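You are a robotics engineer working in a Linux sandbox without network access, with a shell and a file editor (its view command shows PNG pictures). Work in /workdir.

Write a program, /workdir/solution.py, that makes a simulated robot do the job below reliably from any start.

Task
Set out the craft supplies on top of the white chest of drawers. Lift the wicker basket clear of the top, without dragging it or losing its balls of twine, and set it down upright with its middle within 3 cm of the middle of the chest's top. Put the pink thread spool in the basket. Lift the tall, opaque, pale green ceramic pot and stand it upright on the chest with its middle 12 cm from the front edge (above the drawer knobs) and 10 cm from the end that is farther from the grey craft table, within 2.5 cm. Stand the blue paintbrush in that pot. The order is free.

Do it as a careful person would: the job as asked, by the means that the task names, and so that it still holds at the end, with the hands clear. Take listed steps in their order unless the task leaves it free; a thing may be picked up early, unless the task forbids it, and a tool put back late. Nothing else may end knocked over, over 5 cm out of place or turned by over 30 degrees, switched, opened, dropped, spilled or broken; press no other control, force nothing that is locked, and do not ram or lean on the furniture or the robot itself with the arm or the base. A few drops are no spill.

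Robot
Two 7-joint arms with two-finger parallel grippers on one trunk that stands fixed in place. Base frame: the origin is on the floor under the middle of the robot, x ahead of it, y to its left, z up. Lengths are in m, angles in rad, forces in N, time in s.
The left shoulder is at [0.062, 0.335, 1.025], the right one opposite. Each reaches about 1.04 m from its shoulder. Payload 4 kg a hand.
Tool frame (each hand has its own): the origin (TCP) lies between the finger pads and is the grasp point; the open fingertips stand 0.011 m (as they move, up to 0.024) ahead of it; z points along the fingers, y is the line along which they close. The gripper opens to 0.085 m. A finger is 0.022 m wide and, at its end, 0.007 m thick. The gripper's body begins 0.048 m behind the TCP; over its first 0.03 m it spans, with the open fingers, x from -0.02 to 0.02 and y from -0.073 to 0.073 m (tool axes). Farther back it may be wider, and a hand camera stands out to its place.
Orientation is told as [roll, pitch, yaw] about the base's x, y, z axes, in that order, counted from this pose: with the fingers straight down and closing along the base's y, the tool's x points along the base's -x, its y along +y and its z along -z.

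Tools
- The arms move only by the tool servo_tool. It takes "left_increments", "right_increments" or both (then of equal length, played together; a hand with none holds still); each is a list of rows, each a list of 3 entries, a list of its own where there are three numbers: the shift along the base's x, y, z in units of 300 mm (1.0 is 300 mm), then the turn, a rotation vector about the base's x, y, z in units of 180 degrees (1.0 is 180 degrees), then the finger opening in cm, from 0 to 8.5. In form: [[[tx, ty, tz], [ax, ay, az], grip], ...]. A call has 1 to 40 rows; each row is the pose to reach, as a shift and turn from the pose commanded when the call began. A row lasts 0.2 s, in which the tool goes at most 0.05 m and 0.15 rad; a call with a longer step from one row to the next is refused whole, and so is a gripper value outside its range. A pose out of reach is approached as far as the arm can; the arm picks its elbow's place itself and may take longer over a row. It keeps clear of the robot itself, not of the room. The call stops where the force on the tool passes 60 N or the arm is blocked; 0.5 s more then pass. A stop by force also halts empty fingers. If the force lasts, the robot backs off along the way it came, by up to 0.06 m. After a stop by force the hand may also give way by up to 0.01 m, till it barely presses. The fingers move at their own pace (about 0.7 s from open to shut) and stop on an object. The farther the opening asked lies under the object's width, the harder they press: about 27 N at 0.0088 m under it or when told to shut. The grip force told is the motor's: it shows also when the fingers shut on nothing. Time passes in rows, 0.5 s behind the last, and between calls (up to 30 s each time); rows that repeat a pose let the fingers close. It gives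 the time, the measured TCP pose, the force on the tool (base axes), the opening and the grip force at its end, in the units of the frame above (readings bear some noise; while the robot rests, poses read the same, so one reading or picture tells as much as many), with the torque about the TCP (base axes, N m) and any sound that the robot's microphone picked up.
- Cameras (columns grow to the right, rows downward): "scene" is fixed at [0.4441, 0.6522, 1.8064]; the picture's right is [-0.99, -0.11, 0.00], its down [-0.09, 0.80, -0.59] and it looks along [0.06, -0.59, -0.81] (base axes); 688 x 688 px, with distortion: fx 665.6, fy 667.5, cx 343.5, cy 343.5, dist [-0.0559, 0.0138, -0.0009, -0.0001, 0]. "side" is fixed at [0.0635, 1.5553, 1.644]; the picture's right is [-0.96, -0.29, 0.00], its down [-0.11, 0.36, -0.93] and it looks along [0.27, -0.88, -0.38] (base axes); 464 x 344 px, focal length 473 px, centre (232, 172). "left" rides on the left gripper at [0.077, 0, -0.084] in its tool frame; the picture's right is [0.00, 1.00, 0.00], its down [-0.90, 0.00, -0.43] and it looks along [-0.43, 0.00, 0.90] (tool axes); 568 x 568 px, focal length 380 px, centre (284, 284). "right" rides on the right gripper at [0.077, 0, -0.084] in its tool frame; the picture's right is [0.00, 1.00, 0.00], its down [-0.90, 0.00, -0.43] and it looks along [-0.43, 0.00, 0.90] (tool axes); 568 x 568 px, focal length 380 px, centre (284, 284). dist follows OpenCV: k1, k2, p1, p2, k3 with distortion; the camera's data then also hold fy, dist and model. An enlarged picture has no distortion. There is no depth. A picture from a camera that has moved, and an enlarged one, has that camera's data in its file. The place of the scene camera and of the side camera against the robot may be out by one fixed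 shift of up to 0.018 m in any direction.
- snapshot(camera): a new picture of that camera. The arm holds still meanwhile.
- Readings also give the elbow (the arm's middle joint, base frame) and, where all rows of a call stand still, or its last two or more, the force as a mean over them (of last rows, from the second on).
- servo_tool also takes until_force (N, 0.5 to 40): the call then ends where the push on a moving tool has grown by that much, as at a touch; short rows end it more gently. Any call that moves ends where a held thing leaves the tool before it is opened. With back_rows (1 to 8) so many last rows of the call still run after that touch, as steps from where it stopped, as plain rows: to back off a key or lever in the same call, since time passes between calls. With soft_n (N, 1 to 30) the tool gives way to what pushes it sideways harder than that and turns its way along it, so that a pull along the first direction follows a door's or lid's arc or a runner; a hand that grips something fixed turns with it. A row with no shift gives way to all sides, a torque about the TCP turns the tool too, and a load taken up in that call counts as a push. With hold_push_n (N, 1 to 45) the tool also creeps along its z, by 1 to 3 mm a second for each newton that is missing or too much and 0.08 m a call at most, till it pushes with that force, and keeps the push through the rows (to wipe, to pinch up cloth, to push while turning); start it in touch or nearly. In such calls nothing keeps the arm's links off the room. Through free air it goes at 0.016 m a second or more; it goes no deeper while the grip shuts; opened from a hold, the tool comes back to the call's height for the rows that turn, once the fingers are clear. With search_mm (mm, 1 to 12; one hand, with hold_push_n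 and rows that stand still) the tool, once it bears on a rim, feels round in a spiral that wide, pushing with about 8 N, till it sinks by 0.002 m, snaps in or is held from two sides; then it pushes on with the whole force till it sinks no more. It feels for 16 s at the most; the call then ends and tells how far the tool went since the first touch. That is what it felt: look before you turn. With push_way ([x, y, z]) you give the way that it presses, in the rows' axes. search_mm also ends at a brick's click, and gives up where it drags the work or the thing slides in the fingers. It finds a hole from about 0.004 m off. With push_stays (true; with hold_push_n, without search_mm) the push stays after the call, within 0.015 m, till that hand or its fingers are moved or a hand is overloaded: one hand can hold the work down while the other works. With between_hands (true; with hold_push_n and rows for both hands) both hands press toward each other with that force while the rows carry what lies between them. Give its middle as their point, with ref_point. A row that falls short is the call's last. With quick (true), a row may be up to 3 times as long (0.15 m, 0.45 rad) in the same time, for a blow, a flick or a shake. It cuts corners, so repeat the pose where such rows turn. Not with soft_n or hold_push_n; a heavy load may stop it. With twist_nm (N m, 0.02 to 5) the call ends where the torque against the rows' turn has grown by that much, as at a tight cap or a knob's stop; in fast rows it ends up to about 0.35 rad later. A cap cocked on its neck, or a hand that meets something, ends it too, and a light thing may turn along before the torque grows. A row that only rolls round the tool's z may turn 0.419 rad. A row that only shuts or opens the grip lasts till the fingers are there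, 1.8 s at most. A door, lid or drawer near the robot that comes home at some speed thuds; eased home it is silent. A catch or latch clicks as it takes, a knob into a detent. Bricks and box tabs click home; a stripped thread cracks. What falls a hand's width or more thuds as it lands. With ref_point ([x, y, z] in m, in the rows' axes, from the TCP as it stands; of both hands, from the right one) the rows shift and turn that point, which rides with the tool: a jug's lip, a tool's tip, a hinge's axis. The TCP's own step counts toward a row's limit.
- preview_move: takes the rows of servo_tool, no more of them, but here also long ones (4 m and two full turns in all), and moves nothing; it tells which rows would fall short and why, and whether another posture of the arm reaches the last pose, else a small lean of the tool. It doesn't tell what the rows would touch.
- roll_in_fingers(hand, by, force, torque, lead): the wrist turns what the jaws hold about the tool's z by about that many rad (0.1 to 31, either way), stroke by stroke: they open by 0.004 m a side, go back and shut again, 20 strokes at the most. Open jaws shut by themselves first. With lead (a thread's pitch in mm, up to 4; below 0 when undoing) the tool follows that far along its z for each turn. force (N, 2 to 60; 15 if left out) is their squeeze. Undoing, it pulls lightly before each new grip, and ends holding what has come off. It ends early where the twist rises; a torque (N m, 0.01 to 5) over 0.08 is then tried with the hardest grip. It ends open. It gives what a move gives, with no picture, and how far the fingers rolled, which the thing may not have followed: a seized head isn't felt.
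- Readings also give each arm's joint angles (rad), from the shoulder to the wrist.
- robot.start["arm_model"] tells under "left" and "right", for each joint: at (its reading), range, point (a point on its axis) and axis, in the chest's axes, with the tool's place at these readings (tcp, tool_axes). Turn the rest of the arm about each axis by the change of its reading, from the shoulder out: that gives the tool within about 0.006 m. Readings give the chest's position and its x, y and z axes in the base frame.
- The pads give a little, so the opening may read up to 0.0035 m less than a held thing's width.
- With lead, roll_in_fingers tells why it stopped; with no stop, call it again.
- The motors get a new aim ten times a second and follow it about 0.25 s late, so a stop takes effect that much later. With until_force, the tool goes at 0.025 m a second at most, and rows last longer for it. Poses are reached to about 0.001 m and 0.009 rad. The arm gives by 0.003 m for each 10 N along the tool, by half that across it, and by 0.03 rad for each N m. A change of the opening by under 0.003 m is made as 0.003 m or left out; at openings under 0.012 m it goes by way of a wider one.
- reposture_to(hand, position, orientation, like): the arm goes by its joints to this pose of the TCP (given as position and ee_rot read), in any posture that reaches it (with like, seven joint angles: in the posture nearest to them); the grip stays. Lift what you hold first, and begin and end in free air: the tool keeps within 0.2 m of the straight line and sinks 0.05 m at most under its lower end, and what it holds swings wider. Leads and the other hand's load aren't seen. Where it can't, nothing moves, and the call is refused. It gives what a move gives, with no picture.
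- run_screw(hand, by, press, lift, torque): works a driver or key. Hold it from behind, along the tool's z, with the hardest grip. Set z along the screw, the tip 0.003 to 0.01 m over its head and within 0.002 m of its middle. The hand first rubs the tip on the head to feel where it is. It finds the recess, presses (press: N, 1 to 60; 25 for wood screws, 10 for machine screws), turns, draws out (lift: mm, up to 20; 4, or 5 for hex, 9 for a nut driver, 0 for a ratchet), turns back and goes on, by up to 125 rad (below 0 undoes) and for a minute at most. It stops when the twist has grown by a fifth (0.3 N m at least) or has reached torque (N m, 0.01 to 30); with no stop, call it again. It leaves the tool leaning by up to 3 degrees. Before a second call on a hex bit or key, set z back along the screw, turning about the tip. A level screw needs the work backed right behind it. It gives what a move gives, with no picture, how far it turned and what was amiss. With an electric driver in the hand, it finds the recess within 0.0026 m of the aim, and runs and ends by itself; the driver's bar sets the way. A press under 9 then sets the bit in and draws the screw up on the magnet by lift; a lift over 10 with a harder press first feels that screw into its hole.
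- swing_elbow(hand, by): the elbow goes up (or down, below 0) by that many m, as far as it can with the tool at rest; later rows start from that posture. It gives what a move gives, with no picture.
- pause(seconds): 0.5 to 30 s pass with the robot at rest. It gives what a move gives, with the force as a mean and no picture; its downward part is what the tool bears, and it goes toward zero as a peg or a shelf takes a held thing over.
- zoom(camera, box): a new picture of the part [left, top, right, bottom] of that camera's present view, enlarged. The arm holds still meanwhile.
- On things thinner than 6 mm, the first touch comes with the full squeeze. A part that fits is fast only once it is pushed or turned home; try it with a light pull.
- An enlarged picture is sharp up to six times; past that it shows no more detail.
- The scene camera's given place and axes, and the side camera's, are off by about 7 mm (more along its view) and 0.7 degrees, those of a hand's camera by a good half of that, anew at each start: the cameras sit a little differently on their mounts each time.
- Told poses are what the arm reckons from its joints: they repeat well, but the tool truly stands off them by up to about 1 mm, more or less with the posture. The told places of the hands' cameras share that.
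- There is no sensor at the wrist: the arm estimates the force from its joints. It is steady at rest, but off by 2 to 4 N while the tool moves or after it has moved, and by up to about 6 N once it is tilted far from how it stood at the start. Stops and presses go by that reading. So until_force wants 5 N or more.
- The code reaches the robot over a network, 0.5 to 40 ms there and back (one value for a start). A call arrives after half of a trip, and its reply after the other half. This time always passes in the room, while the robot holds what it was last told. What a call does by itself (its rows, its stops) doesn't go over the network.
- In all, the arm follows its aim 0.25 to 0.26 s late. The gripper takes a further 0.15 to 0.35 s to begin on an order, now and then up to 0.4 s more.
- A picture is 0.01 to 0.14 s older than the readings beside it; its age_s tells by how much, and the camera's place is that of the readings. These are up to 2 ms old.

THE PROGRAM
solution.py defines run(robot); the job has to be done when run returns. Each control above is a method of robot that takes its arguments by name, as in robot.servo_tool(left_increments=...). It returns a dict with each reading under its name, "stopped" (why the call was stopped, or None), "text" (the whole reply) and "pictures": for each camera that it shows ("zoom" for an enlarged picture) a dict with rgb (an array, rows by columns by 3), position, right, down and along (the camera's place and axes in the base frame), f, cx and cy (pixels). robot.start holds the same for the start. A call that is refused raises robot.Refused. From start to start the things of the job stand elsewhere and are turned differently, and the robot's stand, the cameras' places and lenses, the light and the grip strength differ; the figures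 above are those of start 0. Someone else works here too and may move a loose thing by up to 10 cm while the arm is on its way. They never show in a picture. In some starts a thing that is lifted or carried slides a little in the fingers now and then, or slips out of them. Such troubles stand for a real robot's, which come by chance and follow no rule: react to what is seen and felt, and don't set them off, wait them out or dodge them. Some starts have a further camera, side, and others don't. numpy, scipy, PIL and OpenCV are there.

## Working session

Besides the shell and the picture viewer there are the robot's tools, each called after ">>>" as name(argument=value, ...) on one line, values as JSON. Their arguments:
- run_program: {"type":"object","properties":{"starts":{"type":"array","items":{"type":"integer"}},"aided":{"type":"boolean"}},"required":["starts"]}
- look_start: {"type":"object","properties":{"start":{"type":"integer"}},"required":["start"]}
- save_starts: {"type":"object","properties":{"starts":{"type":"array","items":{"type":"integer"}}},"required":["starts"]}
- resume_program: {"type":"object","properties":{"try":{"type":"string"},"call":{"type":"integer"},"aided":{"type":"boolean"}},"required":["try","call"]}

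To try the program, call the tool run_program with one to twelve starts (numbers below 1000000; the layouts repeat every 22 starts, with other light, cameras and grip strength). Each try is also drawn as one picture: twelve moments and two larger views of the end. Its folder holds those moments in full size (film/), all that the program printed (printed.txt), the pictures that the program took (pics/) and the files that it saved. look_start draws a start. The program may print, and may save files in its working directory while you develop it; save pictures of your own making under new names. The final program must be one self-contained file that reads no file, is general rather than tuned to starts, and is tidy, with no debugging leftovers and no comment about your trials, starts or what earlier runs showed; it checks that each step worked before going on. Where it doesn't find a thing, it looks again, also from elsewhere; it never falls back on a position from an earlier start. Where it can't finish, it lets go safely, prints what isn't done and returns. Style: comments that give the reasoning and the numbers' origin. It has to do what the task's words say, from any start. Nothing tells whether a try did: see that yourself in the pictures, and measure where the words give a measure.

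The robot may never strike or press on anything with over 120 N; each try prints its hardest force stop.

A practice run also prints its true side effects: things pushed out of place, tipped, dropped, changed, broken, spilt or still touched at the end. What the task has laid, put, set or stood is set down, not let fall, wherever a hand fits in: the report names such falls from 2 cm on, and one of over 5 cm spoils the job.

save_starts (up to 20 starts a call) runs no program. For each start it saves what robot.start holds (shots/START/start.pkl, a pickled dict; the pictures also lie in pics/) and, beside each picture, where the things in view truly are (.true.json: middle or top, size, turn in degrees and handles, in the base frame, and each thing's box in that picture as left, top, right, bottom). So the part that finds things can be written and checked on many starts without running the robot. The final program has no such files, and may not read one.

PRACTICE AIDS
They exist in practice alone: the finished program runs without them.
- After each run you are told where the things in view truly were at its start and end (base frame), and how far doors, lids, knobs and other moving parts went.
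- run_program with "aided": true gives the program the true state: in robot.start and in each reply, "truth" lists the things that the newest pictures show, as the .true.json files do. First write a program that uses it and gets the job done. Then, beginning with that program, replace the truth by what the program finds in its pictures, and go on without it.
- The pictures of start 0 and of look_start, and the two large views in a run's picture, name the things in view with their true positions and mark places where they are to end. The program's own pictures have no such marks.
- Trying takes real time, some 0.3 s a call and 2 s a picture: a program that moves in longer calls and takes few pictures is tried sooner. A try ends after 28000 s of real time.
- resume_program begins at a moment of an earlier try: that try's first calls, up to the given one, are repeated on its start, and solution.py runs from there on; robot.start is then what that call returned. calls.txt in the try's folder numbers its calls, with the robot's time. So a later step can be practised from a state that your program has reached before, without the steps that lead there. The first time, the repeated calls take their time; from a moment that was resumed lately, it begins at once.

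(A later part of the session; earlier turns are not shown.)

```bash
cd /workdir; ls; wc -l src/* dev/*; cat src/aided.py
```

```text
dev
pics
runs
shots
solution.py
src
src_v1
start0
    141 src/00_head.py
    153 src/10_view.py
    186 src/20_plan.py
     80 src/30_rig.py
    321 src/35_planner.py
    282 src/40_job.py
     71 src/aided.py
     48 src/probe1.py
   1048 dev/a.jpg
   1081 dev/aid.py
      2 dev/aided.sh
     34 dev/berth.py
      2 dev/build.sh
     20 dev/cal.py
     50 dev/cal2.py
     15 dev/data.py
     89 dev/fake.py
     25 dev/g.py
     24 dev/kin_test.py
   1833 dev/m_left_0.jpg
   1671 dev/m_left_12.jpg
   1523 dev/m_right_0.jpg
   1534 dev/m_right_12.jpg
   1643 dev/m_scene_0.jpg
   1611 dev/m_scene_12.jpg
     18 dev/meas.py
     12 dev/mm.py
     19 dev/mont.py
    239 dev/sol.py
      8 dev/t1.py
     27 dev/t2.py
     19 dev/tr.py
      7 dev/vm.py
  13836 total

    # ---- practice only
    def log(self, *a):
        np.set_printoptions(precision=4, suppress=True, linewidth=200)
        with open("log.txt", "a") as f:
            print(f"[{self.rig.state.get('time')}]", *a, file=f)

    record = []

    def views(self, hands, tag):
        import pickle
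        out = []
        for hand in hands:
            r = self.rig.state = self.rig.robot.snapshot(camera=hand)
            T = [t for t in r.get("truth", []) if (t.get("centre") or t["top"])[1] < 0.55]
            out.append(T)
            self.record.append(dict(tag=tag, hand=hand, time=r["time"], truth=T, holding=dict(self.holding),
                                    state={k: v for k, v in r.items() if k not in ("pictures", "truth", "text")}))
        if "pictures" in self.rig.robot.start:
            pickle.dump(({k: v for k, v in self.rig.robot.start.items() if k != "pictures"}, self.record), open("record.pkl", "wb"))
        self.tag, self.truth = tag, out
        self.log("look", tag, [(NAMES[t["name"]], t["centre"], t["yaw"], t["tilt"]) for T in out[:1] for t in T if t["name"] in NAMES])
        return out

    def find_chest(self, views):
        T = {t["name"]: t for t in self.rig.robot.start["truth"]}
        self.world.chest = Thing(np.array(T["chest of drawers top"]["top"]), heading(0))

    def true_thing(self, t):
        c, yaw, name = np.array(t["centre"]), np.radians(t["yaw"]), NAMES[t["name"]]
        if name == "basket":
            return Thing(np.r_[c[:2], TOP], heading(yaw + np.pi / 2))
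        if name == "brush":
            lean = np.radians(t["tilt"]) if c[2] > 0.93 else 0
            return Thing(c, np.cos(lean) * heading(yaw) + np.sin(lean) * UP)
        return Thing(c, UP if t["tilt"] < 45 else heading(yaw + np.pi / 2))

    def locate(self, views, names):
        seen = False
        T = {t["name"]: t for V in views for t in V}
        for key, name in NAMES.items():
            if key in T and name not in self.holding.values():
                new, old = self.true_thing(T[key]), self.world.things.get(name)
                if old is not None and np.linalg.norm(old.centre - new.centre) > 0.004:
                    self.log("MOVED", self.tag, name, old.centre, new.centre, T[key]["yaw"], T[key]["tilt"])
                if name in names:
                    self.world.things[name] = new
                    seen = True
        if "basket" in names and "basket" in self.world.things:
            b = self.world.things["basket"]
            for k, d in enumerate([(-.04, -.06), (.045, -.11), (.04, .02), (-.04, .1)]):
                self.world.things[f"ball {k}"] = Thing(to_base(b, [*d, 0.043]), UP)
        return seen

    def check_cargo(self, hand, cargo):
        T = {NAMES.get(t["name"]): t for V in self.truth for t in V}
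        for name, held in cargo.items():
            if name in T:
                d = np.array(T[name]["centre"]) - from_hand(held, self.rig.pose(hand)).centre
                self.log("SLID" if np.linalg.norm(d) > 0.004 else "held", name, d, T[name]["yaw"], T[name]["tilt"], from_hand(held, self.rig.pose(hand)).axis)


NAMES = {"wicker basket": "basket", "thread spool": "spool", "brush pot": "pot", "art brush": "brush"}
TASK_THINGS = ("basket", "pot", "spool", "brush")


def run(robot):
    job = Job(robot)
    undone = job.work()
    print("not done:", undone)
    return job, undone
```

```bash
cd /workdir; cat src/00_head.py src/10_view.py
```

```text
import itertools
from collections import namedtuple

import cv2
import numpy as np
from scipy.optimize import least_squares
from scipy.spatial.transform import Rotation

HANDS = ("left", "right")
UP = np.array([0.0, 0.0, 1.0])
DOWN_POSE = np.diag([-1.0, 1.0, -1.0])      # tool axes at roll = pitch = yaw = 0
OPEN = 0.085
CAMERA = np.array([0.077, 0.0, -0.084])     # hand camera in the tool frame

# Sizes of the furniture and the things (m), measured on them. Where they are comes from the
# pictures alone. The chest's own axes: x from its front to its back, y toward the craft table.
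TOP = 0.86
TOP_HALF = np.array([0.225, 0.40])
BACK_WALL, SIDE_WALL = 0.23, -0.515         # the room's corner in the chest's axes
POT_RADIUS, POT_INNER, POT_HEIGHT, POT_FLOOR = 0.037, 0.033, 0.11, 0.007
SPOOL_RADIUS, SPOOL_HEIGHT = 0.014, 0.043
BRUSH_RADIUS, BRUSH_LENGTH, HANDLE_LENGTH = 0.005, 0.225, 0.165
BALL_RADIUS, BALL_HEIGHT, BALLS = 0.0365, 0.043, 4      # the height of its middle over the top
BASKET_FOOT = np.array([0.157, 0.100])      # half length and half width at the foot ...
BASKET_RIM = np.array([0.1735, 0.118])      # ... and on the middle line of the rim
RIM_HEIGHT, RIM_RADIUS, RIM_CORNER, BASKET_FLOOR = 0.124, 0.006, 0.026, 0.008

# From the task: 12 cm from the front edge, 10 cm from the end away from the craft table.
POT_GOAL = np.array([-TOP_HALF[0] + 0.12, -TOP_HALF[1] + 0.10])

# Middle and unit axis: a pot's points to its mouth, a brush's to its bristles. For the basket
# and the chest it is the middle of the foot or the top, and the level axis from front to back.
Thing = namedtuple("Thing", "centre axis")


class Setback(Exception):
    """A step did not work; the hands let go, and the job goes on from a fresh look."""


class NoWay(Setback):
    """No path was found, so nothing has moved."""


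# ---------------------------------------------------------------- geometry

def turn(vector):
    """Rotation matrix of a rotation vector."""
    return cv2.Rodrigues(np.asarray(vector, float))[0]


def turn_between(start, end):
    """Rotation vector (base axes) that takes one set of axes to another."""
    return Rotation.from_matrix(end @ start.T).as_rotvec()


def onto(start, end):
    """The shortest rotation that takes one unit vector to another."""
    return Rotation.align_vectors([end], [start])[0].as_matrix()


def heading(angle):
    return np.array([np.cos(angle), np.sin(angle), 0.0])


def bearing(vector):
    return np.arctan2(vector[1], vector[0])


def unit(vector):
    return vector / np.linalg.norm(vector)


def apart(a, b):
    """Level distance."""
    return np.hypot(a[0] - b[0], a[1] - b[1])


def level_axes(thing):
    """Rows: the x, y and z axes of the chest or the basket."""
    return np.stack([thing.axis, np.cross(UP, thing.axis), UP])


def to_local(thing, points):
    return (points - thing.centre) @ level_axes(thing).T


def to_base(thing, points):
    return thing.centre + np.asarray(points, float) @ level_axes(thing)


def tool_axes(azimuth, tilt):
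    """Fingers pointing `tilt` from straight down toward `azimuth`, closing level, camera on top."""
    z = np.sin(tilt) * heading(azimuth) - np.cos(tilt) * UP
    x = np.cos(tilt) * heading(azimuth) + np.sin(tilt) * UP
    return np.stack([x, np.cross(z, x), z], axis=1)


def split_axes(axes):
    """Tool axes as (lean x, lean y, spin): a spin about the vertical, then the shortest lean."""
    pivot = np.cross(-UP, axes[:, 2])
    size = np.linalg.norm(pivot)
    lean = pivot * np.arctan2(size, -axes[2, 2]) / max(size, 1e-9)
    return np.array([lean[0], lean[1], bearing(turn(-lean) @ axes[:, 0])])


def join_axes(parts):
    return turn([parts[0], parts[1], 0.0]) @ tool_axes(parts[2], 0.0)


def line(start, end, laps=0, step=0.03):
    """Poses (place, axes) along a straight line; `laps` adds whole turns to the shortest spin.

    Steps of 0.03 m and 0.11 rad stay well under what a row may take (0.05 m, 0.15 rad).
    """
    a, b = split_axes(start[1]), split_axes(end[1])
    b[2] = a[2] + (b[2] - a[2] + np.pi) % (2 * np.pi) - np.pi + 2 * np.pi * laps
    swing = np.linalg.norm(b[:2] - a[:2]) + abs(b[2] - a[2])
    count = int(max(np.linalg.norm(end[0] - start[0]) / step, swing / 0.11)) + 1
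    return [(start[0] + (end[0] - start[0]) * k / count, join_axes(a + (b - a) * k / count))
            for k in range(1, count + 1)]


def chain(poses, step=0.03):
    return [pose for a, b in zip(poses, poses[1:]) for pose in line(a, b, step=step)]


def shifted(pose, shift):
    return pose[0] + shift, pose[1]


def backed(pose, distance):
    """The pose drawn back along the fingers."""
    return shifted(pose, -distance * pose[1][:, 2])


def in_hand(thing, pose):
    return Thing((thing.centre - pose[0]) @ pose[1], thing.axis @ pose[1])


def from_hand(held, pose):
    return Thing(pose[0] + pose[1] @ held.centre, pose[1] @ held.axis)


# ---------------------------------------------------------------- pictures

class View:
    """One picture with its camera; `fix` is a shift and a turn in the camera's own axes."""

    def __init__(self, picture, fix=np.zeros(6)):
        self.picture = picture
        self.rgb = cv2.GaussianBlur(picture["rgb"].astype(np.float32), (0, 0), 0.7)
        self.f = np.array([picture["f"], picture.get("fy", picture["f"])])
        self.centre = np.array([picture["cx"], picture["cy"]]) - 0.5
        self.dist = np.array(picture.get("dist", np.zeros(5)), float)
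        self.usable = np.ones(self.rgb.shape[:2], np.uint8)
        self.mount(fix)

    def mount(self, fix):
        told = np.stack([self.picture[key] for key in ("right", "down", "along")], axis=1)
        self.position = np.array(self.picture["position"]) + told @ fix[:3]
        self.axes = told @ turn(fix[3:])

    def project(self, points):
        local = (points - self.position) @ self.axes
        flat = local[..., :2] / np.maximum(local[..., 2:], 1e-3)
        radius = np.minimum((flat ** 2).sum(axis=-1, keepdims=True), 1.0)
        return self.centre + self.f * flat * (1 + radius * (self.dist[0] + radius * self.dist[1]))

    def on_level(self, pixels, height):
        """Where the rays of these pixels meet the level plane at this height."""
        flat = (np.asarray(pixels, float) - self.centre) / self.f
        radius = (flat ** 2).sum(axis=-1, keepdims=True)
        flat = flat / (1 + radius * (self.dist[0] + radius * self.dist[1]))
        rays = np.concatenate([flat, np.ones_like(radius)], axis=-1) @ self.axes.T
        return self.position + rays * (height - self.position[2]) / np.minimum(rays[..., 2:], -1e-3)

    def sees(self, points):
        return sample(self.usable, self.project(points), cv2.INTER_NEAREST) > 0

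    def scale(self, point):
        """Pixels to the metre at this point."""
        return self.f[0] / max((point - self.position) @ self.axes[:, 2], 1e-3)


def sample(image, pixels, method=cv2.INTER_LINEAR):
    """Image values at an array of pixels of any shape; 0 outside the image."""
    flat = pixels.reshape(-1, 2).astype(np.float32)
    count = len(flat)
    grid = np.concatenate([flat, np.zeros((-count % 1024 + 1024, 2), np.float32)]).reshape(-1, 1024, 2)
    values = cv2.remap(image, grid, None, method)
    return values.reshape(-1, *image.shape[2:])[:count].reshape(*pixels.shape[:-1], *image.shape[2:])


def stroke(start, end, count):
    """Outline samples (point, tangent) along a straight edge."""
    start, end = np.asarray(start, float), np.asarray(end, float)
    points = start + (end - start) * ((np.arange(count) + 0.5) / count)[:, None]
    return np.stack([points, np.broadcast_to((end - start) / np.linalg.norm(end - start), points.shape)], axis=1)


def outline_pixels(view, outline):
    """Pixels of outline samples and their normals, which point to the left of the edge's run."""
    pixels = view.project(outline[..., 0, :])
    run = view.project(outline[..., 0, :] + 1e-3 * outline[..., 1, :]) - pixels
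    run /= np.linalg.norm(run, axis=-1, keepdims=True) + 1e-9
    return pixels, np.stack([run[..., 1], -run[..., 0]], axis=-1)


def edge_support(view, channel, outline, full, width=1.5):
    """For each sample, 0..1: how clearly the channel rises to the left of it (1 from `full` on)."""
    pixels, normals = outline_pixels(view, outline)
    rise = sample(channel, pixels + width * normals) - sample(channel, pixels - width * normals)
    seen = sample(view.usable, pixels, cv2.INTER_NEAREST)
    return np.clip(rise / full, -0.3, 1.0) * seen


def fit_outline(sights, guess, prior, spread, reaches=(4, 2)):
    """Least squares of model outlines against the edges near them.

    Each sight is (view, channel, least rise, outline of the parameters). Gives the parameters
    and the share of the samples in view that ended within a pixel of an edge.
    """
    values = np.array(guess, float)
    for reach in reaches:
        steps = np.arange(-reach - 1, reach + 1.01, 0.5)
        found, in_view = [], 0
        for view, channel, least, model in sights:
            pixels, normals = outline_pixels(view, model(values))
            across = pixels[:, None] + steps[:, None] * normals[:, None]
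            profile = sample(channel, across)
            rise = profile[:, 4:] - profile[:, :-4]
            peak = np.clip(rise.argmax(axis=1), 1, rise.shape[1] - 2)
            before, best, after = (rise[np.arange(len(peak)), peak + k] for k in (-1, 0, 1))
            offset = steps[peak + 2] + 0.25 * (before - after) / np.minimum(before + after - 2 * best, -1e-6)
            seen = sample(view.usable, across, cv2.INTER_NEAREST).min(axis=1) > 0
            good = seen & (best > least) & (best >= np.maximum(before, after))
            in_view += seen.sum()
            found.append((view, model, good, (pixels + offset[:, None] * normals)[good], normals[good]))

        def misses(trial):
            parts = [((view.project(model(trial)[good, 0]) - edge) * normals).sum(axis=1)
                     for view, model, good, edge, normals in found]
            return np.concatenate(parts + [0.5 * (trial - prior) / spread])

        result = least_squares(misses, values, loss="soft_l1", f_scale=0.7, x_scale=spread, max_nfev=15)
        values = result.x
    return values, (np.abs(result.fun[:-len(values)]) < 1.0).sum() / max(in_view, 1)


def brightness(view):
    """Log brightness: an edge is as strong in shadow as in light."""
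    return np.log(view.rgb.mean(axis=2) + 12.0)


def pad_outline():
    """Edges of the two open finger pads in the tool frame, brighter side on the left.

    Sizes are measured on the gripper: the pad's dark rubber lies on a grey plate, behind which
    the black finger begins. The rubber's edges are rounded, so they show 1 mm inside the
    22 mm width and the 11 mm tip.
    """
    face, plate, back = OPEN / 2, 0.0442, 0.0495
    near, far, tip, root = 0.0112, -0.0101, 0.0097, -0.0271
    one = np.concatenate([
        stroke([far, face, -0.0225], [far, face, 0.006], 24),
        stroke([-0.007, face, tip], [0.007, face, tip], 16),
        stroke([near, plate, 0.009], [near, plate, -0.0245], 24),
        stroke([near, back, -0.0245], [near, back, -0.003], 16),
        stroke([near, plate + 0.001, root], [near, back - 0.001, root], 6)])
    return np.concatenate([one, one * [[1, -1, 1], [-1, 1, -1]]])


def calibrate_on_pads(view, pose):
    """How a hand camera truly sits on its mount, from where it sees its own open fingers."""
    pads = pad_outline() @ pose[1].T
    pads[:, 0] += pose[0]
    view.mount(np.zeros(6))
    channel = brightness(view)

    def seen_from(fix):
        # Moving the pads against the camera shows the same as moving the camera.
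        moved = (pads - [view.position, np.zeros(3)]) @ view.axes
        moved[:, 0] -= fix[:3]
        return moved @ turn(fix[3:]) @ view.axes.T + [view.position, np.zeros(3)]

    shift = np.zeros(3)
    for span, step, width in ((0.016, 0.001, 3.0), (0.0012, 0.0003, 1.5)):
        grid = shift + np.array(list(itertools.product(np.arange(-span, span + 1e-6, step), repeat=3)))
        trials = np.repeat(pads[None, ::2], len(grid), axis=0)
        trials[:, :, 0] -= (grid @ view.axes.T)[:, None]
        shift = grid[edge_support(view, channel, trials, 0.4, width).mean(axis=1).argmax()]
    # The mounts are said to vary by about 4 mm and 0.4 degrees.
    spread = np.array([0.003, 0.003, 0.005, 0.002, 0.002, 0.003])
    return fit_outline([(view, channel, 0.08, seen_from)], np.r_[shift, 0, 0, 0], np.zeros(6), spread, (3, 2))
```

```bash
cd /workdir; cat src/20_plan.py src/30_rig.py
```

```text
# ---------------------------------------------------------------- clearance and reach

def tip_reach(opening):
    """How far the fingertips stand ahead of the TCP: 0.011 m when open, 0.024 m when shut."""
    return 0.024 - 0.013 * (opening / OPEN) ** 2


FINGERTIP_SPHERES = 12


def hand_spheres(opening):
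    """The hand as spheres (x, y, z, radius) in the tool frame, the fingertips first."""
    half, tip = opening / 2, tip_reach(opening)
    knuckle = np.array([0.050 + 0.08 * opening, -0.064 - 0.33 * opening])
    joint = np.array([half + 0.016, tip - 0.047])
    pads = [(x, side * (half + radius - 0.001), tip - back, radius)
            for back, radius in ((0.005, 0.005), (0.016, 0.007), (0.030, 0.008))
            for x in (radius - 0.011, 0.011 - radius) for side in (-1, 1)]
    links = [(x, side * y, z, 0.014) for y, z in (joint, (joint + knuckle) / 2, knuckle)
             for x in (-0.005, 0.005) for side in (-1, 1)]
    body = [(0, y, -0.069, 0.021) for y in (-0.022, 0, 0.022)]
    body += [(0, 0, -back, 0.043) for back in (0.115, 0.15, 0.19, 0.23, 0.27)]
    box = [(-0.04, 0, -0.102, 0.02), (-0.04, 0, -0.122, 0.02)]
    cameras = [(0.087, 0, -0.097, 0.022), (0.06, 0, -0.11, 0.012)]
    cameras += [(0.065, y, -0.158, 0.022) for y in (-0.03, 0, 0.03)]
    return np.array(pads + links + body + box + cameras)


def link_spheres(points):
    """Upper arm and forearm (0.05 m thick each way) from the points on the seven joint axes."""
    shares = np.linspace(0.0, 1.0, 6)[:, None]
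    centres = np.concatenate([points[1] + (points[3] - points[1]) * shares[1:],
                              points[3] + (points[5] - points[3]) * shares[1:]])
    return np.c_[centres, np.full(len(centres), 0.055)]


def placed(spheres, pose):
    return np.c_[pose[0] + spheres[:, :3] @ pose[1].T, spheres[:, 3]]


def box_distance(*beyond):
    """Signed distance to a box or cylinder, from how far points lie beyond each pair of faces."""
    beyond = np.stack(beyond)
    return np.linalg.norm(np.maximum(beyond, 0), axis=0) + np.minimum(beyond.max(axis=0), 0)


def cylinder_distance(points, thing, radius, length):
    along = (points - thing.centre) @ thing.axis
    across = np.linalg.norm(points - thing.centre - along[..., None] * thing.axis, axis=-1)
    return box_distance(across - radius, np.abs(along) - length / 2)


def basket_wall_offset(points, basket):
    """How far points lie outside the basket's flared wall (below 0 inside), and their height."""
    local = to_local(basket, points)
    share = np.clip(local[..., 2:] / RIM_HEIGHT, 0, 1)
    corner = RIM_CORNER * share
    beyond = np.abs(local[..., 1::-1]) - (BASKET_FOOT + (BASKET_RIM - BASKET_FOOT) * share - corner)
    return box_distance(beyond[..., 0], beyond[..., 1]) - corner[..., 0], local[..., 2]


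CYLINDERS = {"pot": (POT_RADIUS, POT_HEIGHT), "spool": (SPOOL_RADIUS, SPOOL_HEIGHT),
             "brush": (BRUSH_RADIUS, BRUSH_LENGTH)}


def thing_distance(points, name, thing):
    if name == "basket":
        offset, height = basket_wall_offset(points, thing)
        return np.hypot(offset, np.maximum(height - RIM_HEIGHT, 0)) - RIM_RADIUS
    if name in CYLINDERS:
        return cylinder_distance(points, thing, *CYLINDERS[name])
    return np.linalg.norm(points - thing.centre, axis=-1) - BALL_RADIUS


def thing_spheres(name, thing):
    """The brush or the spool as a row of spheres, the pot as rings of them."""
    radius, length = CYLINDERS[name]
    size = min(radius, SPOOL_RADIUS)
    centres = thing.centre + np.linspace(-1, 1, int(length / 0.015) + 1)[:, None] * (length / 2 - size) * thing.axis
    if radius > size:
        ring = np.array([heading(angle) for angle in np.linspace(0, 2 * np.pi, 10, endpoint=False)])
        centres = (centres[:, None] + (radius - size) * ring @ onto(UP, thing.axis).T).reshape(-1, 3)
    return np.c_[centres, np.full(len(centres), size)]


class World:
    """The chest and the things as last seen."""

    def __init__(self):
        self.chest = None
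        self.things = {}

    def room_distance(self, points):
        """Distance to the walls, and to the chest with the knobs that stand out of its front."""
        if self.chest is None:
            return np.ones(points.shape[:-1]), points[..., 2] - TOP
        local = to_local(self.chest, points)
        chest = box_distance(np.abs(local[..., 0]) - TOP_HALF[0] - 0.03,
                             np.abs(local[..., 1]) - TOP_HALF[1], local[..., 2])
        # The lamp on the craft table begins 0.25 m beyond the chest's end.
        walls = np.minimum.reduce([BACK_WALL - local[..., 0], local[..., 1] - SIDE_WALL,
                                   TOP_HALF[1] + 0.25 - local[..., 1]])
        return walls, chest

    def clearance(self, spheres, skip=(), low=0):
        """Least gap between the spheres and all else; the first `low` (None: all) may be at the top."""
        points = spheres[..., :3]
        gaps, chest = self.room_distance(points)
        chest[..., :low] = np.inf
        gaps = np.minimum(gaps, chest)
        for name, thing in self.things.items():
            if name not in skip:
                gaps = np.minimum(gaps, thing_distance(points, name, thing))
        return (gaps - spheres[..., 3]).min(axis=-1)

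    def over_top(self, points, inset=0.0):
        return np.all(np.abs(to_local(self.chest, points)[..., :2]) < TOP_HALF - inset, axis=-1)

    def pot_goal(self):
        return Thing(to_base(self.chest, np.r_[POT_GOAL, POT_HEIGHT / 2]), UP)

    def spool_in_basket(self):
        if not {"spool", "basket"} <= self.things.keys():
            return False
        offset, height = basket_wall_offset(self.things["spool"].centre, self.things["basket"])
        return offset < 0 and height < RIM_HEIGHT

    def brush_in_pot(self):
        if not {"brush", "pot"} <= self.things.keys():
            return False
        brush = self.things["brush"]
        foot = brush.centre - BRUSH_LENGTH / 2 * brush.axis
        return brush.axis[2] > 0.7 and apart(foot, self.things["pot"].centre) < POT_RADIUS

    def riders(self, name):
        """The thing's name with those of the things in it."""
        if name == "basket":
            return (name, *[other for other in self.things if other.startswith("ball")],
                    *["spool"] * bool(self.spool_in_basket()))
        return (name, "brush") if name == "pot" and self.brush_in_pot() else (name,)


class Arm:
    """An arm's joints, to foresee how it will follow a path."""

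    def __init__(self, model, origin, axes):
        self.at = np.array(model["at"])
        self.range = np.array(model["range"])
        self.points = origin + np.array(model["point"]) @ axes
        self.axes = np.array([unit(axis) for axis in np.array(model["axis"]) @ axes])
        self.tcp = origin + np.array(model["tcp"]) @ axes
        self.tool = (np.array(model["tool_axes"]) @ axes).T

    def forward(self, joints):
        rotation, shift = np.eye(3), np.zeros(3)
        points, axes = np.empty((7, 3)), np.empty((7, 3))
        for k, change in enumerate(joints - self.at):
            points[k], axes[k] = rotation @ self.points[k] + shift, rotation @ self.axes[k]
            rotation = rotation @ turn(self.axes[k] * change)
            shift = points[k] - rotation @ self.points[k]
        return points, axes, rotation @ self.tcp + shift, rotation @ self.tool

    def follow(self, joints, pose):
        """Joints and axis points at a near pose, by least joint motion as the controller does it.

        None if that is out of reach, near a joint's end or with the elbow almost straight.
        """
        for _ in range(8):
            points, axes, tcp, tool = self.forward(joints)
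            miss = np.r_[pose[0] - tcp, cv2.Rodrigues(pose[1] @ tool.T)[0].ravel()]
            if np.abs(miss).max() < 1e-3:
                inside = np.all(joints > self.range[:, 0] + 0.04) and np.all(joints < self.range[:, 1] - 0.04)
                return (joints, points) if inside and joints[3] > 0.25 else None
            jacobian = np.vstack([np.cross(axes, tcp - points).T, axes.T])
            joints = joints + jacobian.T @ np.linalg.solve(jacobian @ jacobian.T + 1e-4 * np.eye(6), miss)
        return None

    def ease(self, pose):
        """How far the wrist is inside its working range (m): a quick test before a path is traced.

        Upper arm and forearm are 0.42 and 0.314 m, and the wrist lies 0.31 m behind the TCP.
        """
        span = np.linalg.norm(backed(pose, 0.31)[0] - self.points[1], axis=-1)
        return np.minimum(0.725 - span, span - 0.28)


# ---------------------------------------------------------------- the robot

TOUCH = 6.0     # N; the force reading wanders by up to 4 N while the arm moves


class Rig:
    """The robot's controls and its newest readings."""

    def __init__(self, robot):
        self.robot = robot
        self.state = robot.start
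        origin, axes = np.array(self.state["chest position"]), np.array(self.state["chest axes"])
        self.arms = {hand: Arm(self.state["arm_model"][hand], origin, axes) for hand in HANDS}
        self.asked = {hand: OPEN for hand in HANDS}
        self.mounts = {hand: np.zeros(6) for hand in HANDS}

    def pose(self, hand):
        return (np.array(self.state[hand + "_position"]),
                Rotation.from_euler("xyz", self.state[hand + "_ee_rot"]).as_matrix() @ DOWN_POSE)

    def joints(self, hand):
        return np.array(self.state[hand + "_joint angles"])

    def width(self, hand):
        return self.state[hand + "_gripper_width"]

    def spheres(self, hand):
        """The whole arm as it stands."""
        return np.concatenate([placed(hand_spheres(self.width(hand)), self.pose(hand)),
                               link_spheres(self.arms[hand].forward(self.joints(hand))[0])])

    def play(self, paths, **options):
        """Runs one path a hand, together, 40 rows to a call; gives why it stopped, or None."""
        count = max(len(path) for path in paths.values())
        for first in range(0, count, 40):
            for hand, path in paths.items():
                place, axes = self.pose(hand)
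                targets = [path[min(row, len(path) - 1)] for row in range(first, min(first + 40, count))]
                options[hand + "_increments"] = [
                    [((target - place) / 0.3).tolist(), (turn_between(axes, target_axes) / np.pi).tolist(),
                     100 * self.asked[hand]] for target, target_axes in targets]
            self.state = self.robot.servo_tool(**options)
            if self.state["stopped"]:
                return self.state["stopped"]
        return None

    def feel(self, goals, slack):
        """Moves the hands slowly toward their goal poses till a touch; gives the way left.

        A stop with more than `slack` left may be the force reading's own wander, so it counts
        only if the next try stops there too.
        """
        def way_left():
            return max(np.linalg.norm(goal[0] - self.pose(hand)[0]) for hand, goal in goals.items())

        for _ in range(6):
            before = way_left()
            stopped = self.play({hand: line(self.pose(hand), goal, step=0.005) for hand, goal in goals.items()},
                                until_force=TOUCH)
            if not stopped or way_left() < slack or before - way_left() < 0.004:
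                break
        return way_left()

    def shift(self, hands, vector):
        """Moves the hands by the same vector, at 0.05 m a second."""
        return self.play({hand: line(self.pose(hand), shifted(self.pose(hand), vector), step=0.01) for hand in hands})

    def grip(self, hands, opening):
        """Sets the fingers; two more rows at rest let a hold settle before its width is read."""
        for hand in hands:
            self.asked[hand] = opening
        self.play({hand: [self.pose(hand)] * 3 for hand in hands})

    def reposture(self, hand, pose, like):
        """Goes to a pose by the joints, in the posture nearest to the given ones."""
        angles = Rotation.from_matrix(pose[1] @ DOWN_POSE).as_euler("xyz")
        self.state = self.robot.reposture_to(hand=hand, position=pose[0].tolist(), orientation=angles.tolist(),
                                             like=like.tolist())
```

```bash
cd /workdir; cat src/35_planner.py
```

```text
# ---------------------------------------------------------------- planning

Grasp = namedtuple("Grasp", "hand pose")
Berth = namedtuple("Berth", "above pose away")      # tool poses before, at and after setting down

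# The opening on the way in, the widths that tell a good hold, the opening that lets go, and the
# first lift. The pot's clears a lying brush; each is low, so that a slip does no harm.
Hold = namedtuple("Hold", "opening widths release lift")
HOLDS = {"spool": Hold(0.055, (0.020, 0.034), 0.038, 0.02),
         "pot": Hold(OPEN, (0.066, 0.079), OPEN, 0.03),
         "brush": Hold(0.03, (0.003, 0.014), 0.03, 0.03),
         "basket": Hold(0.05, (0.003, 0.016), 0.05, 0.045)}
STAND_OFF = 0.10    # from here the hand camera has the grasp point in the middle of its picture
ROOMY = 0.02        # a gap that leaves nothing to wish for


def other(hand):
    return HANDS[hand == "left"]


def best_first(entries):
    """The items of (worth, item) pairs."""
    return [item for _, item in sorted(entries, key=lambda entry: -entry[0])]


def closing_across(axes, thing):
    """The tool axes spun a little, so that the fingers close square across a lying thing."""
    across = np.cross(UP, thing.axis)
    across *= np.sign(across @ axes[:, 1])
    return turn((bearing(across) - bearing(axes[:, 1])) * UP) @ axes


def grasp_pose(name, thing, axes):
    """Where the tool goes to take a thing with about these axes."""
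    if name == "pot":
        # 2 cm under the rim: the pot hangs from the pads, and its rim clears the palm.
        return thing.centre + (POT_HEIGHT / 2 - 0.02) * thing.axis, axes
    if name == "brush":
        # On the thick of the handle, 0.145 m from its end, with the fingertips at the top.
        axes = closing_across(axes, thing)
        point = thing.centre + (0.145 - BRUSH_LENGTH / 2) * thing.axis - BRUSH_RADIUS * UP
        return point - axes @ [0.011 * np.clip(-10 * axes[2, 0], -1, 1), 0.0, tip_reach(0.02)], axes
    # The spool goes in the fingertips, which keeps the knuckles above the balls in the basket.
    if thing.axis[2] > 0.7:
        return backed((thing.centre + 0.008 * UP, axes), tip_reach(0.028) - 0.012)
    return backed((thing.centre, closing_across(axes, thing)), tip_reach(0.028) - 0.007)


def poses_for(held, target, spins):
    """Tool poses that put a held thing at the target, spun about its own axis."""
    upright = onto(held.axis, target.axis)
    for spin in np.linspace(0, 2 * np.pi, spins, endpoint=False):
        axes = turn(target.axis * spin) @ upright
        yield target.centre - axes @ held.centre, axes


def rim_grasps(basket, tilt, stagger):
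    """Both hands astride the rim of the two short ends, rolled to the wall's flare.

    With a stagger, the line between the hands still runs through the basket's middle.
    """
    flare = np.arctan2(BASKET_RIM[0] - BASKET_FOOT[0], RIM_HEIGHT)
    return {hand: (to_base(basket, [side * stagger, side * (BASKET_RIM[0] - 0.001), RIM_HEIGHT - 0.006]),
                   turn(-side * flare * basket.axis) @ tool_axes(bearing(basket.axis), tilt))
            for hand, side in zip(HANDS, (1, -1))}


def basket_stations(basket, goal):
    """The basket's places from here to the goal, 0.015 m apart, turning square on the way."""
    swing = np.arcsin(np.cross(basket.axis, goal.axis)[2])
    count = int((apart(basket.centre, goal.centre) + abs(swing) * BASKET_RIM[0]) / 0.015) + 1
    return [Thing(basket.centre + (goal.centre - basket.centre) * share, turn(swing * share * UP) @ basket.axis)
            for share in np.linspace(0, 1, count + 1)]


def riding(pose, stations):
    """The poses of a hand that keeps its hold on the basket through these places."""
    place, axes = to_local(stations[0], pose[0]), level_axes(stations[0]) @ pose[1]
    return [(to_base(station, place), level_axes(station).T @ axes) for station in stations[1:]]


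class Planner:
    """Finds grasps, places and paths that the arms can reach and that touch nothing else.

    A cargo maps the names of what a hand carries to their places in the tool frame.
    """

    def __init__(self, rig, world):
        self.rig, self.world = rig, world

    def trace(self, hand, joints, path, body, margin, skip=(), low=0, alone=False):
        """The joints at a path's end, or None if it is out of reach or passes anything too closely."""
        swept = np.array([placed(body, pose) for pose in path])
        if self.world.clearance(swept, skip, low).min() < margin:
            return None
        links = []
        for pose in path:
            reached = self.rig.arms[hand].follow(joints, pose)
            if reached is None:
                return None
            joints = reached[0]
            links.append(link_spheres(reached[1]))
        if self.world.clearance(np.array(links)).min() < ROOMY:
            return None
        if not alone:
            own, beside = np.concatenate([swept, links], axis=1).reshape(-1, 1, 4), self.rig.spheres(other(hand))
            if (np.linalg.norm(own[..., :3] - beside[:, :3], axis=-1) - own[..., 3] - beside[:, 3]).min() < 0.03:
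                return None
        return joints

    def routes(self, hand, joints, start, goal, body, skip=(), alone=False):
        """Free paths with their end joints: straight, else up, over and down, lowest first."""
        ends = self.world.clearance(np.array([placed(body, start), placed(body, goal)]), skip)
        margin = min(0.015, ends.min() - 0.001)
        lowest = max(start[0][2], goal[0][2])
        for laps in (0, 1, -1):
            for height in (None, lowest, lowest + 0.05, lowest + 0.11, lowest + 0.18):
                a, b = [pose if height is None else (np.r_[pose[0][:2], height], pose[1]) for pose in (start, goal)]
                path = line(start, a) + line(a, b, laps) + line(b, goal)
                end = self.trace(hand, joints, path, body, margin, skip, alone=alone)
                if end is not None:
                    yield path, end
                    break

    def room(self, hand, poses, opening, skip):
        """The worth of tool poses: their least gap to all else, or twice the wrist's least ease."""
        swept = np.array([placed(hand_spheres(opening), pose) for pose in poses])
        return min(self.world.clearance(swept, skip, FINGERTIP_SPHERES).min(), ROOMY,
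                   *[2 * self.rig.arms[hand].ease(pose) for pose in poses])

    def cargo(self, name, pose):
        return {rider: in_hand(self.world.things[rider], pose) for rider in self.world.riders(name)}

    def way_to_berth(self, hand, joints, start, cargo, berths, alone=False):
        """The first of the berths that the hand gets to, into and away from, with the path there."""
        name, skip = next(iter(cargo)), tuple(cargo)
        empty = hand_spheres(HOLDS[name].release)
        body = np.concatenate([empty] + [thing_spheres(*rider) for rider in cargo.items()])
        for berth in berths(hand, start, name, cargo[name]):
            if self.room(hand, chain(berth), HOLDS[name].release, skip) < 0:
                continue
            for path, end in self.routes(hand, joints, start, berth.above, body, skip, alone):
                if self.trace(hand, end, chain(berth), empty, 0.0, skip, FINGERTIP_SPHERES, alone) is not None:
                    return path, berth
        return None

    def way_to_grasp(self, name, berths, hands):
        """A grasp that the arm can reach and go on from to one of the berths, with the path to it.

        It is the first that leaves 0.01 m all round at both ends, else the one that leaves most.
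        """
        rig, hold, found = self.rig, HOLDS[name], []
        for grasp in self.grasps(name, self.world.things[name], hands):
            hand, cargo = grasp.hand, self.cargo(name, grasp.pose)
            way_in = [backed(grasp.pose, STAND_OFF), grasp.pose, shifted(grasp.pose, hold.lift * UP)]
            for path, joints in self.routes(hand, rig.joints(hand), rig.pose(hand), way_in[0], hand_spheres(OPEN)):
                joints = self.trace(hand, joints, chain(way_in), hand_spheres(hold.opening), 0.002, (name,),
                                    FINGERTIP_SPHERES)
                onward = joints is not None and self.way_to_berth(hand, joints, way_in[-1], cargo, berths)
                if onward:
                    room = min(self.room(hand, way_in, hold.opening, (name,)),
                               self.room(hand, chain(onward[1]), hold.release, tuple(cargo)))
                    if room >= 0.01:
                        return grasp, path
                    found.append((room, (grasp, path)))
                    break
        if not found:
            raise NoWay(f"no way to move the {name}")
        return best_first(found)[0]

    def brush_can_follow(self):
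        """Whether the brush could still be taken and stood in the pot once that is at its goal."""
        ahead = Planner(self.rig, World())
        ahead.world.chest, ahead.world.things = self.world.chest, dict(self.world.things, pot=self.world.pot_goal())
        try:
            return bool(ahead.way_to_grasp("brush", ahead.pot_berths, ("right",)))
        except NoWay:
            return False

    def grasps(self, name, thing, hands):
        """Grasps that touch nothing else: for each hand and tilt the best two, the best first.

        The pot's tilt keeps the palm off its rim and the arm within reach of the far end; the
        spool's is what fits between the basket's wall and the balls. On the brush the fingers
        point toward the handle's end or straight down, so the hand will be over the pot.
        """
        tilts = {"pot": (40, 30, 50), "spool": (14, 24, 34, 6), "brush": (15, 30, 0, -15)}[name]
        if thing.axis[2] > 0.7:
            ways = [(azimuth, 1, 1 - np.cos(azimuth)) for azimuth in np.radians(np.arange(-120, 121, 15))]
        elif name == "brush":
            ways = [(bearing(thing.axis), -1, 0), (bearing(-thing.axis), 1, 2.5)]
        else:
            ways = [(bearing(side * thing.axis), 1, 1 - side * thing.axis[0]) for side in (1, -1)]
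        ranked = []
        for hand, (rank, tilt) in itertools.product(hands, enumerate(np.radians(tilts))):
            options = []
            for azimuth, sign, awkward in ways:
                pose = grasp_pose(name, thing, tool_axes(azimuth, sign * tilt))
                room = self.room(hand, [backed(pose, back) for back in (0, 0.03, 0.06, STAND_OFF)],
                                 HOLDS[name].opening, (name,))
                if room > 0.002:
                    worth = min(room, 0.012) - 0.001 * (rank + awkward + 3 * hands.index(hand))
                    options.append((worth, Grasp(hand, pose)))
            ranked += sorted(options, key=lambda entry: -entry[0])[:2]
        return best_first(ranked)

    def goal_berths(self, hand, start, name, held):
        """The pot at its goal, with the hand turned any way that is free."""
        goal = self.world.pot_goal()
        skip = self.world.riders(name)
        if self.world.clearance(thing_spheres(name, goal), skip, low=None) < 0.01:
            return []
        ranked = [(self.room(hand, [pose, backed(pose, STAND_OFF)], OPEN, skip) + 0.2 * self.rig.arms[hand].ease(pose)
                   - 0.005 * np.linalg.norm(turn_between(start[1], pose[1])),
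                   Berth(shifted(pose, HOLDS[name].lift * UP), pose, backed(pose, STAND_OFF)))
                  for pose in poses_for(held, goal, 24)]
        return best_first(ranked)[:6]

    def basket_berths(self, hand, start, name, held):
        """The spool on the basket's floor, standing or lying as it did, between the balls."""
        world, arm, basket = self.world, self.rig.arms[hand], self.world.things["basket"]
        standing = abs((start[1] @ held.axis)[2]) > 0.7
        level = onto(start[1] @ held.axis, UP) @ start[1] if standing else start[1]
        height = BASKET_FLOOR + (SPOOL_HEIGHT / 2 if standing else SPOOL_RADIUS)
        spots = to_base(basket, [(x, y, height) for x in np.arange(-0.07, 0.071, 0.005)
                                 for y in np.arange(-0.13, 0.131, 0.005)])
        needed = SPOOL_RADIUS if standing else SPOOL_HEIGHT / 2
        spots = spots[world.clearance(np.c_[spots, np.full(len(spots), needed)][:, None], (name,), None) > 0.012]
        ranked = []
        for azimuth in bearing(basket.axis) + np.radians(np.arange(-105, 106, 15)) if len(spots) else ():
            axes = turn((azimuth - bearing(level[:, 0])) * UP) @ level
            places = spots - axes @ held.centre
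            column = np.concatenate([placed(hand_spheres(HOLDS[name].release), (rise * UP, axes)) for rise in (0, 0.03)])
            gaps = world.clearance(column + np.c_[places, np.zeros(len(places))][:, None], (name,), FINGERTIP_SPHERES)
            eases = arm.ease((places + 0.03 * UP, axes))
            worths = (np.minimum(np.minimum(gaps, ROOMY), 2 * eases)
                      - 0.01 * np.linalg.norm(places[:, :2] - start[0][:2], axis=1))
            pose = places[worths.argmax()], axes
            # Higher up, the hand may have to lean more to stay within the arm's reach.
            for lean in (0.0, 0.2, 0.4):
                above = pose[0] + (RIM_HEIGHT + 0.015) * UP, turn(lean * axes[:, 1]) @ axes
                if arm.ease(above) > 0.005:
                    ranked.append((worths.max() - 0.002 * lean, Berth(above, pose, above)))
        return best_first(ranked)[:8]

    def pot_berths(self, hand, start, name, held):
        """The brush on the pot's floor, bristles up, leaning 15 degrees away from the basket's place.

        The hand comes from the front, so that the other one's camera gets it from the side.
        """
        world, pot = self.world, self.world.things["pot"]
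        floor = pot.centre + (POT_FLOOR - POT_HEIGHT / 2) * UP
        lean, ranked = np.radians(15), []
        for away in bearing(world.chest.axis) + np.radians([-90, -60, -30, 0, -120]):
            axis = np.cos(lean) * UP + np.sin(lean) * heading(away)
            target = Thing(floor - 0.01 * heading(away) + axis * BRUSH_LENGTH / 2, axis)
            for pose in poses_for(held, target, 24):
                if not -1.2 < bearing(pose[1][:, 2]) - bearing(world.chest.axis) < 0.3:
                    continue
                berth = Berth(shifted(pose, (POT_HEIGHT + 0.02) * UP + 0.01 * heading(away)), pose, backed(pose, 0.07))
                worth = (min(self.room(hand, berth, HOLDS[name].release, (name,)), 0.012) - 0.01 * pose[1][2, 2]
                         - 0.002 * np.linalg.norm(turn_between(start[1], pose[1])))
                ranked.append((worth, berth))
        return best_first(ranked)[:10]

    def spare_berths(self, hand, start, name, held):
        """Free places on the top, out of the other steps' way if there are such.

        A brush is laid with its bristles toward the front, as the right hand takes it easily.
        """
        world, ranked = self.world, []
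        skip = world.riders(name)
        lying = name == "brush" or abs((start[1] @ held.axis)[2]) < 0.7
        height = CYLINDERS[name][0] if lying else CYLINDERS[name][1] / 2
        handy = to_base(world.chest, [-0.09, -0.12, 0] if name == "brush" else [-0.18, 0.1, 0])
        axes = [heading(bearing(world.chest.axis) + angle) for angle in np.radians([150, 180, 120, 210])] if lying else [UP]
        for x, y, axis in itertools.product(np.arange(-0.18, 0.1, 0.03), np.arange(-0.33, 0.34, 0.03), axes):
            target = Thing(to_base(world.chest, [x, y, height]), axis)
            spheres = thing_spheres(name, target)
            if world.over_top(spheres[:, :3], 0.02).all():
                room = min(world.clearance(spheres, skip, None), 0.06,
                           (thing_distance(spheres[:, :3], "pot", world.pot_goal()) - spheres[:, 3]).min())
                if room > 0.02:
                    ranked.append((room - 0.2 * apart(target.centre, handy), target))
        berths = []
        for target in best_first(ranked)[:6]:
            poses = [(self.room(hand, [pose], HOLDS[name].release, skip) - pose[1][2, 2], pose)
                     for pose in poses_for(held, target, 72 if lying else 12)]
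            pose = best_first(poses)[0]
            berths.append(Berth(shifted(pose, HOLDS[name].lift * UP), pose, backed(pose, 0.07)))
        return berths

    def way_for_basket(self):
        """The tilt and stagger with which both hands can bring the basket to the middle."""
        rig, world, hold = self.rig, self.world, HOLDS["basket"]
        basket, skip = world.things["basket"], world.riders("basket")
        stations = basket_stations(basket, world.chest)
        for name in set(world.things) - set(skip):
            spheres = thing_spheres(name, world.things[name])
            gaps = [(basket_wall_offset(spheres[:, :3], station)[0] - spheres[:, 3]).min() for station in stations]
            if min(gaps) < min(0.015, gaps[0] - 0.001) or gaps[-1] < 0.01:
                raise NoWay(f"the {name} is in the basket's way")

        def passes(hand, pose):
            stand_off, carried = backed(pose, STAND_OFF), riding(shifted(pose, hold.lift * UP), stations)
            down = shifted(carried[-1], -hold.lift * UP)
            path = chain([stand_off, pose, carried[0]]) + carried + chain([carried[-1], down, backed(down, STAND_OFF)])
            return any(self.trace(hand, end, path, hand_spheres(hold.opening), 0.005, skip, alone=True) is not None
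                       for _, end in self.routes(hand, rig.joints(hand), rig.pose(hand), stand_off, hand_spheres(OPEN)))

        ranked = []
        for tilt, stagger in itertools.product(np.radians([25, 30, 35, 40, 45]), (0.0, 0.02, 0.04, 0.06, -0.03)):
            ease = min(rig.arms[hand].ease(shifted(pose, hold.lift * UP))
                       for hand, pose in rim_grasps(basket, tilt, stagger).items())
            ranked.append((min(ease, ROOMY) - 0.02 * tilt - 0.1 * abs(stagger), (tilt, stagger)))
        for option in best_first(ranked):
            if all(passes(hand, pose) for hand, pose in rim_grasps(basket, *option).items()):
                return option
        raise NoWay("no way to move the basket")
```

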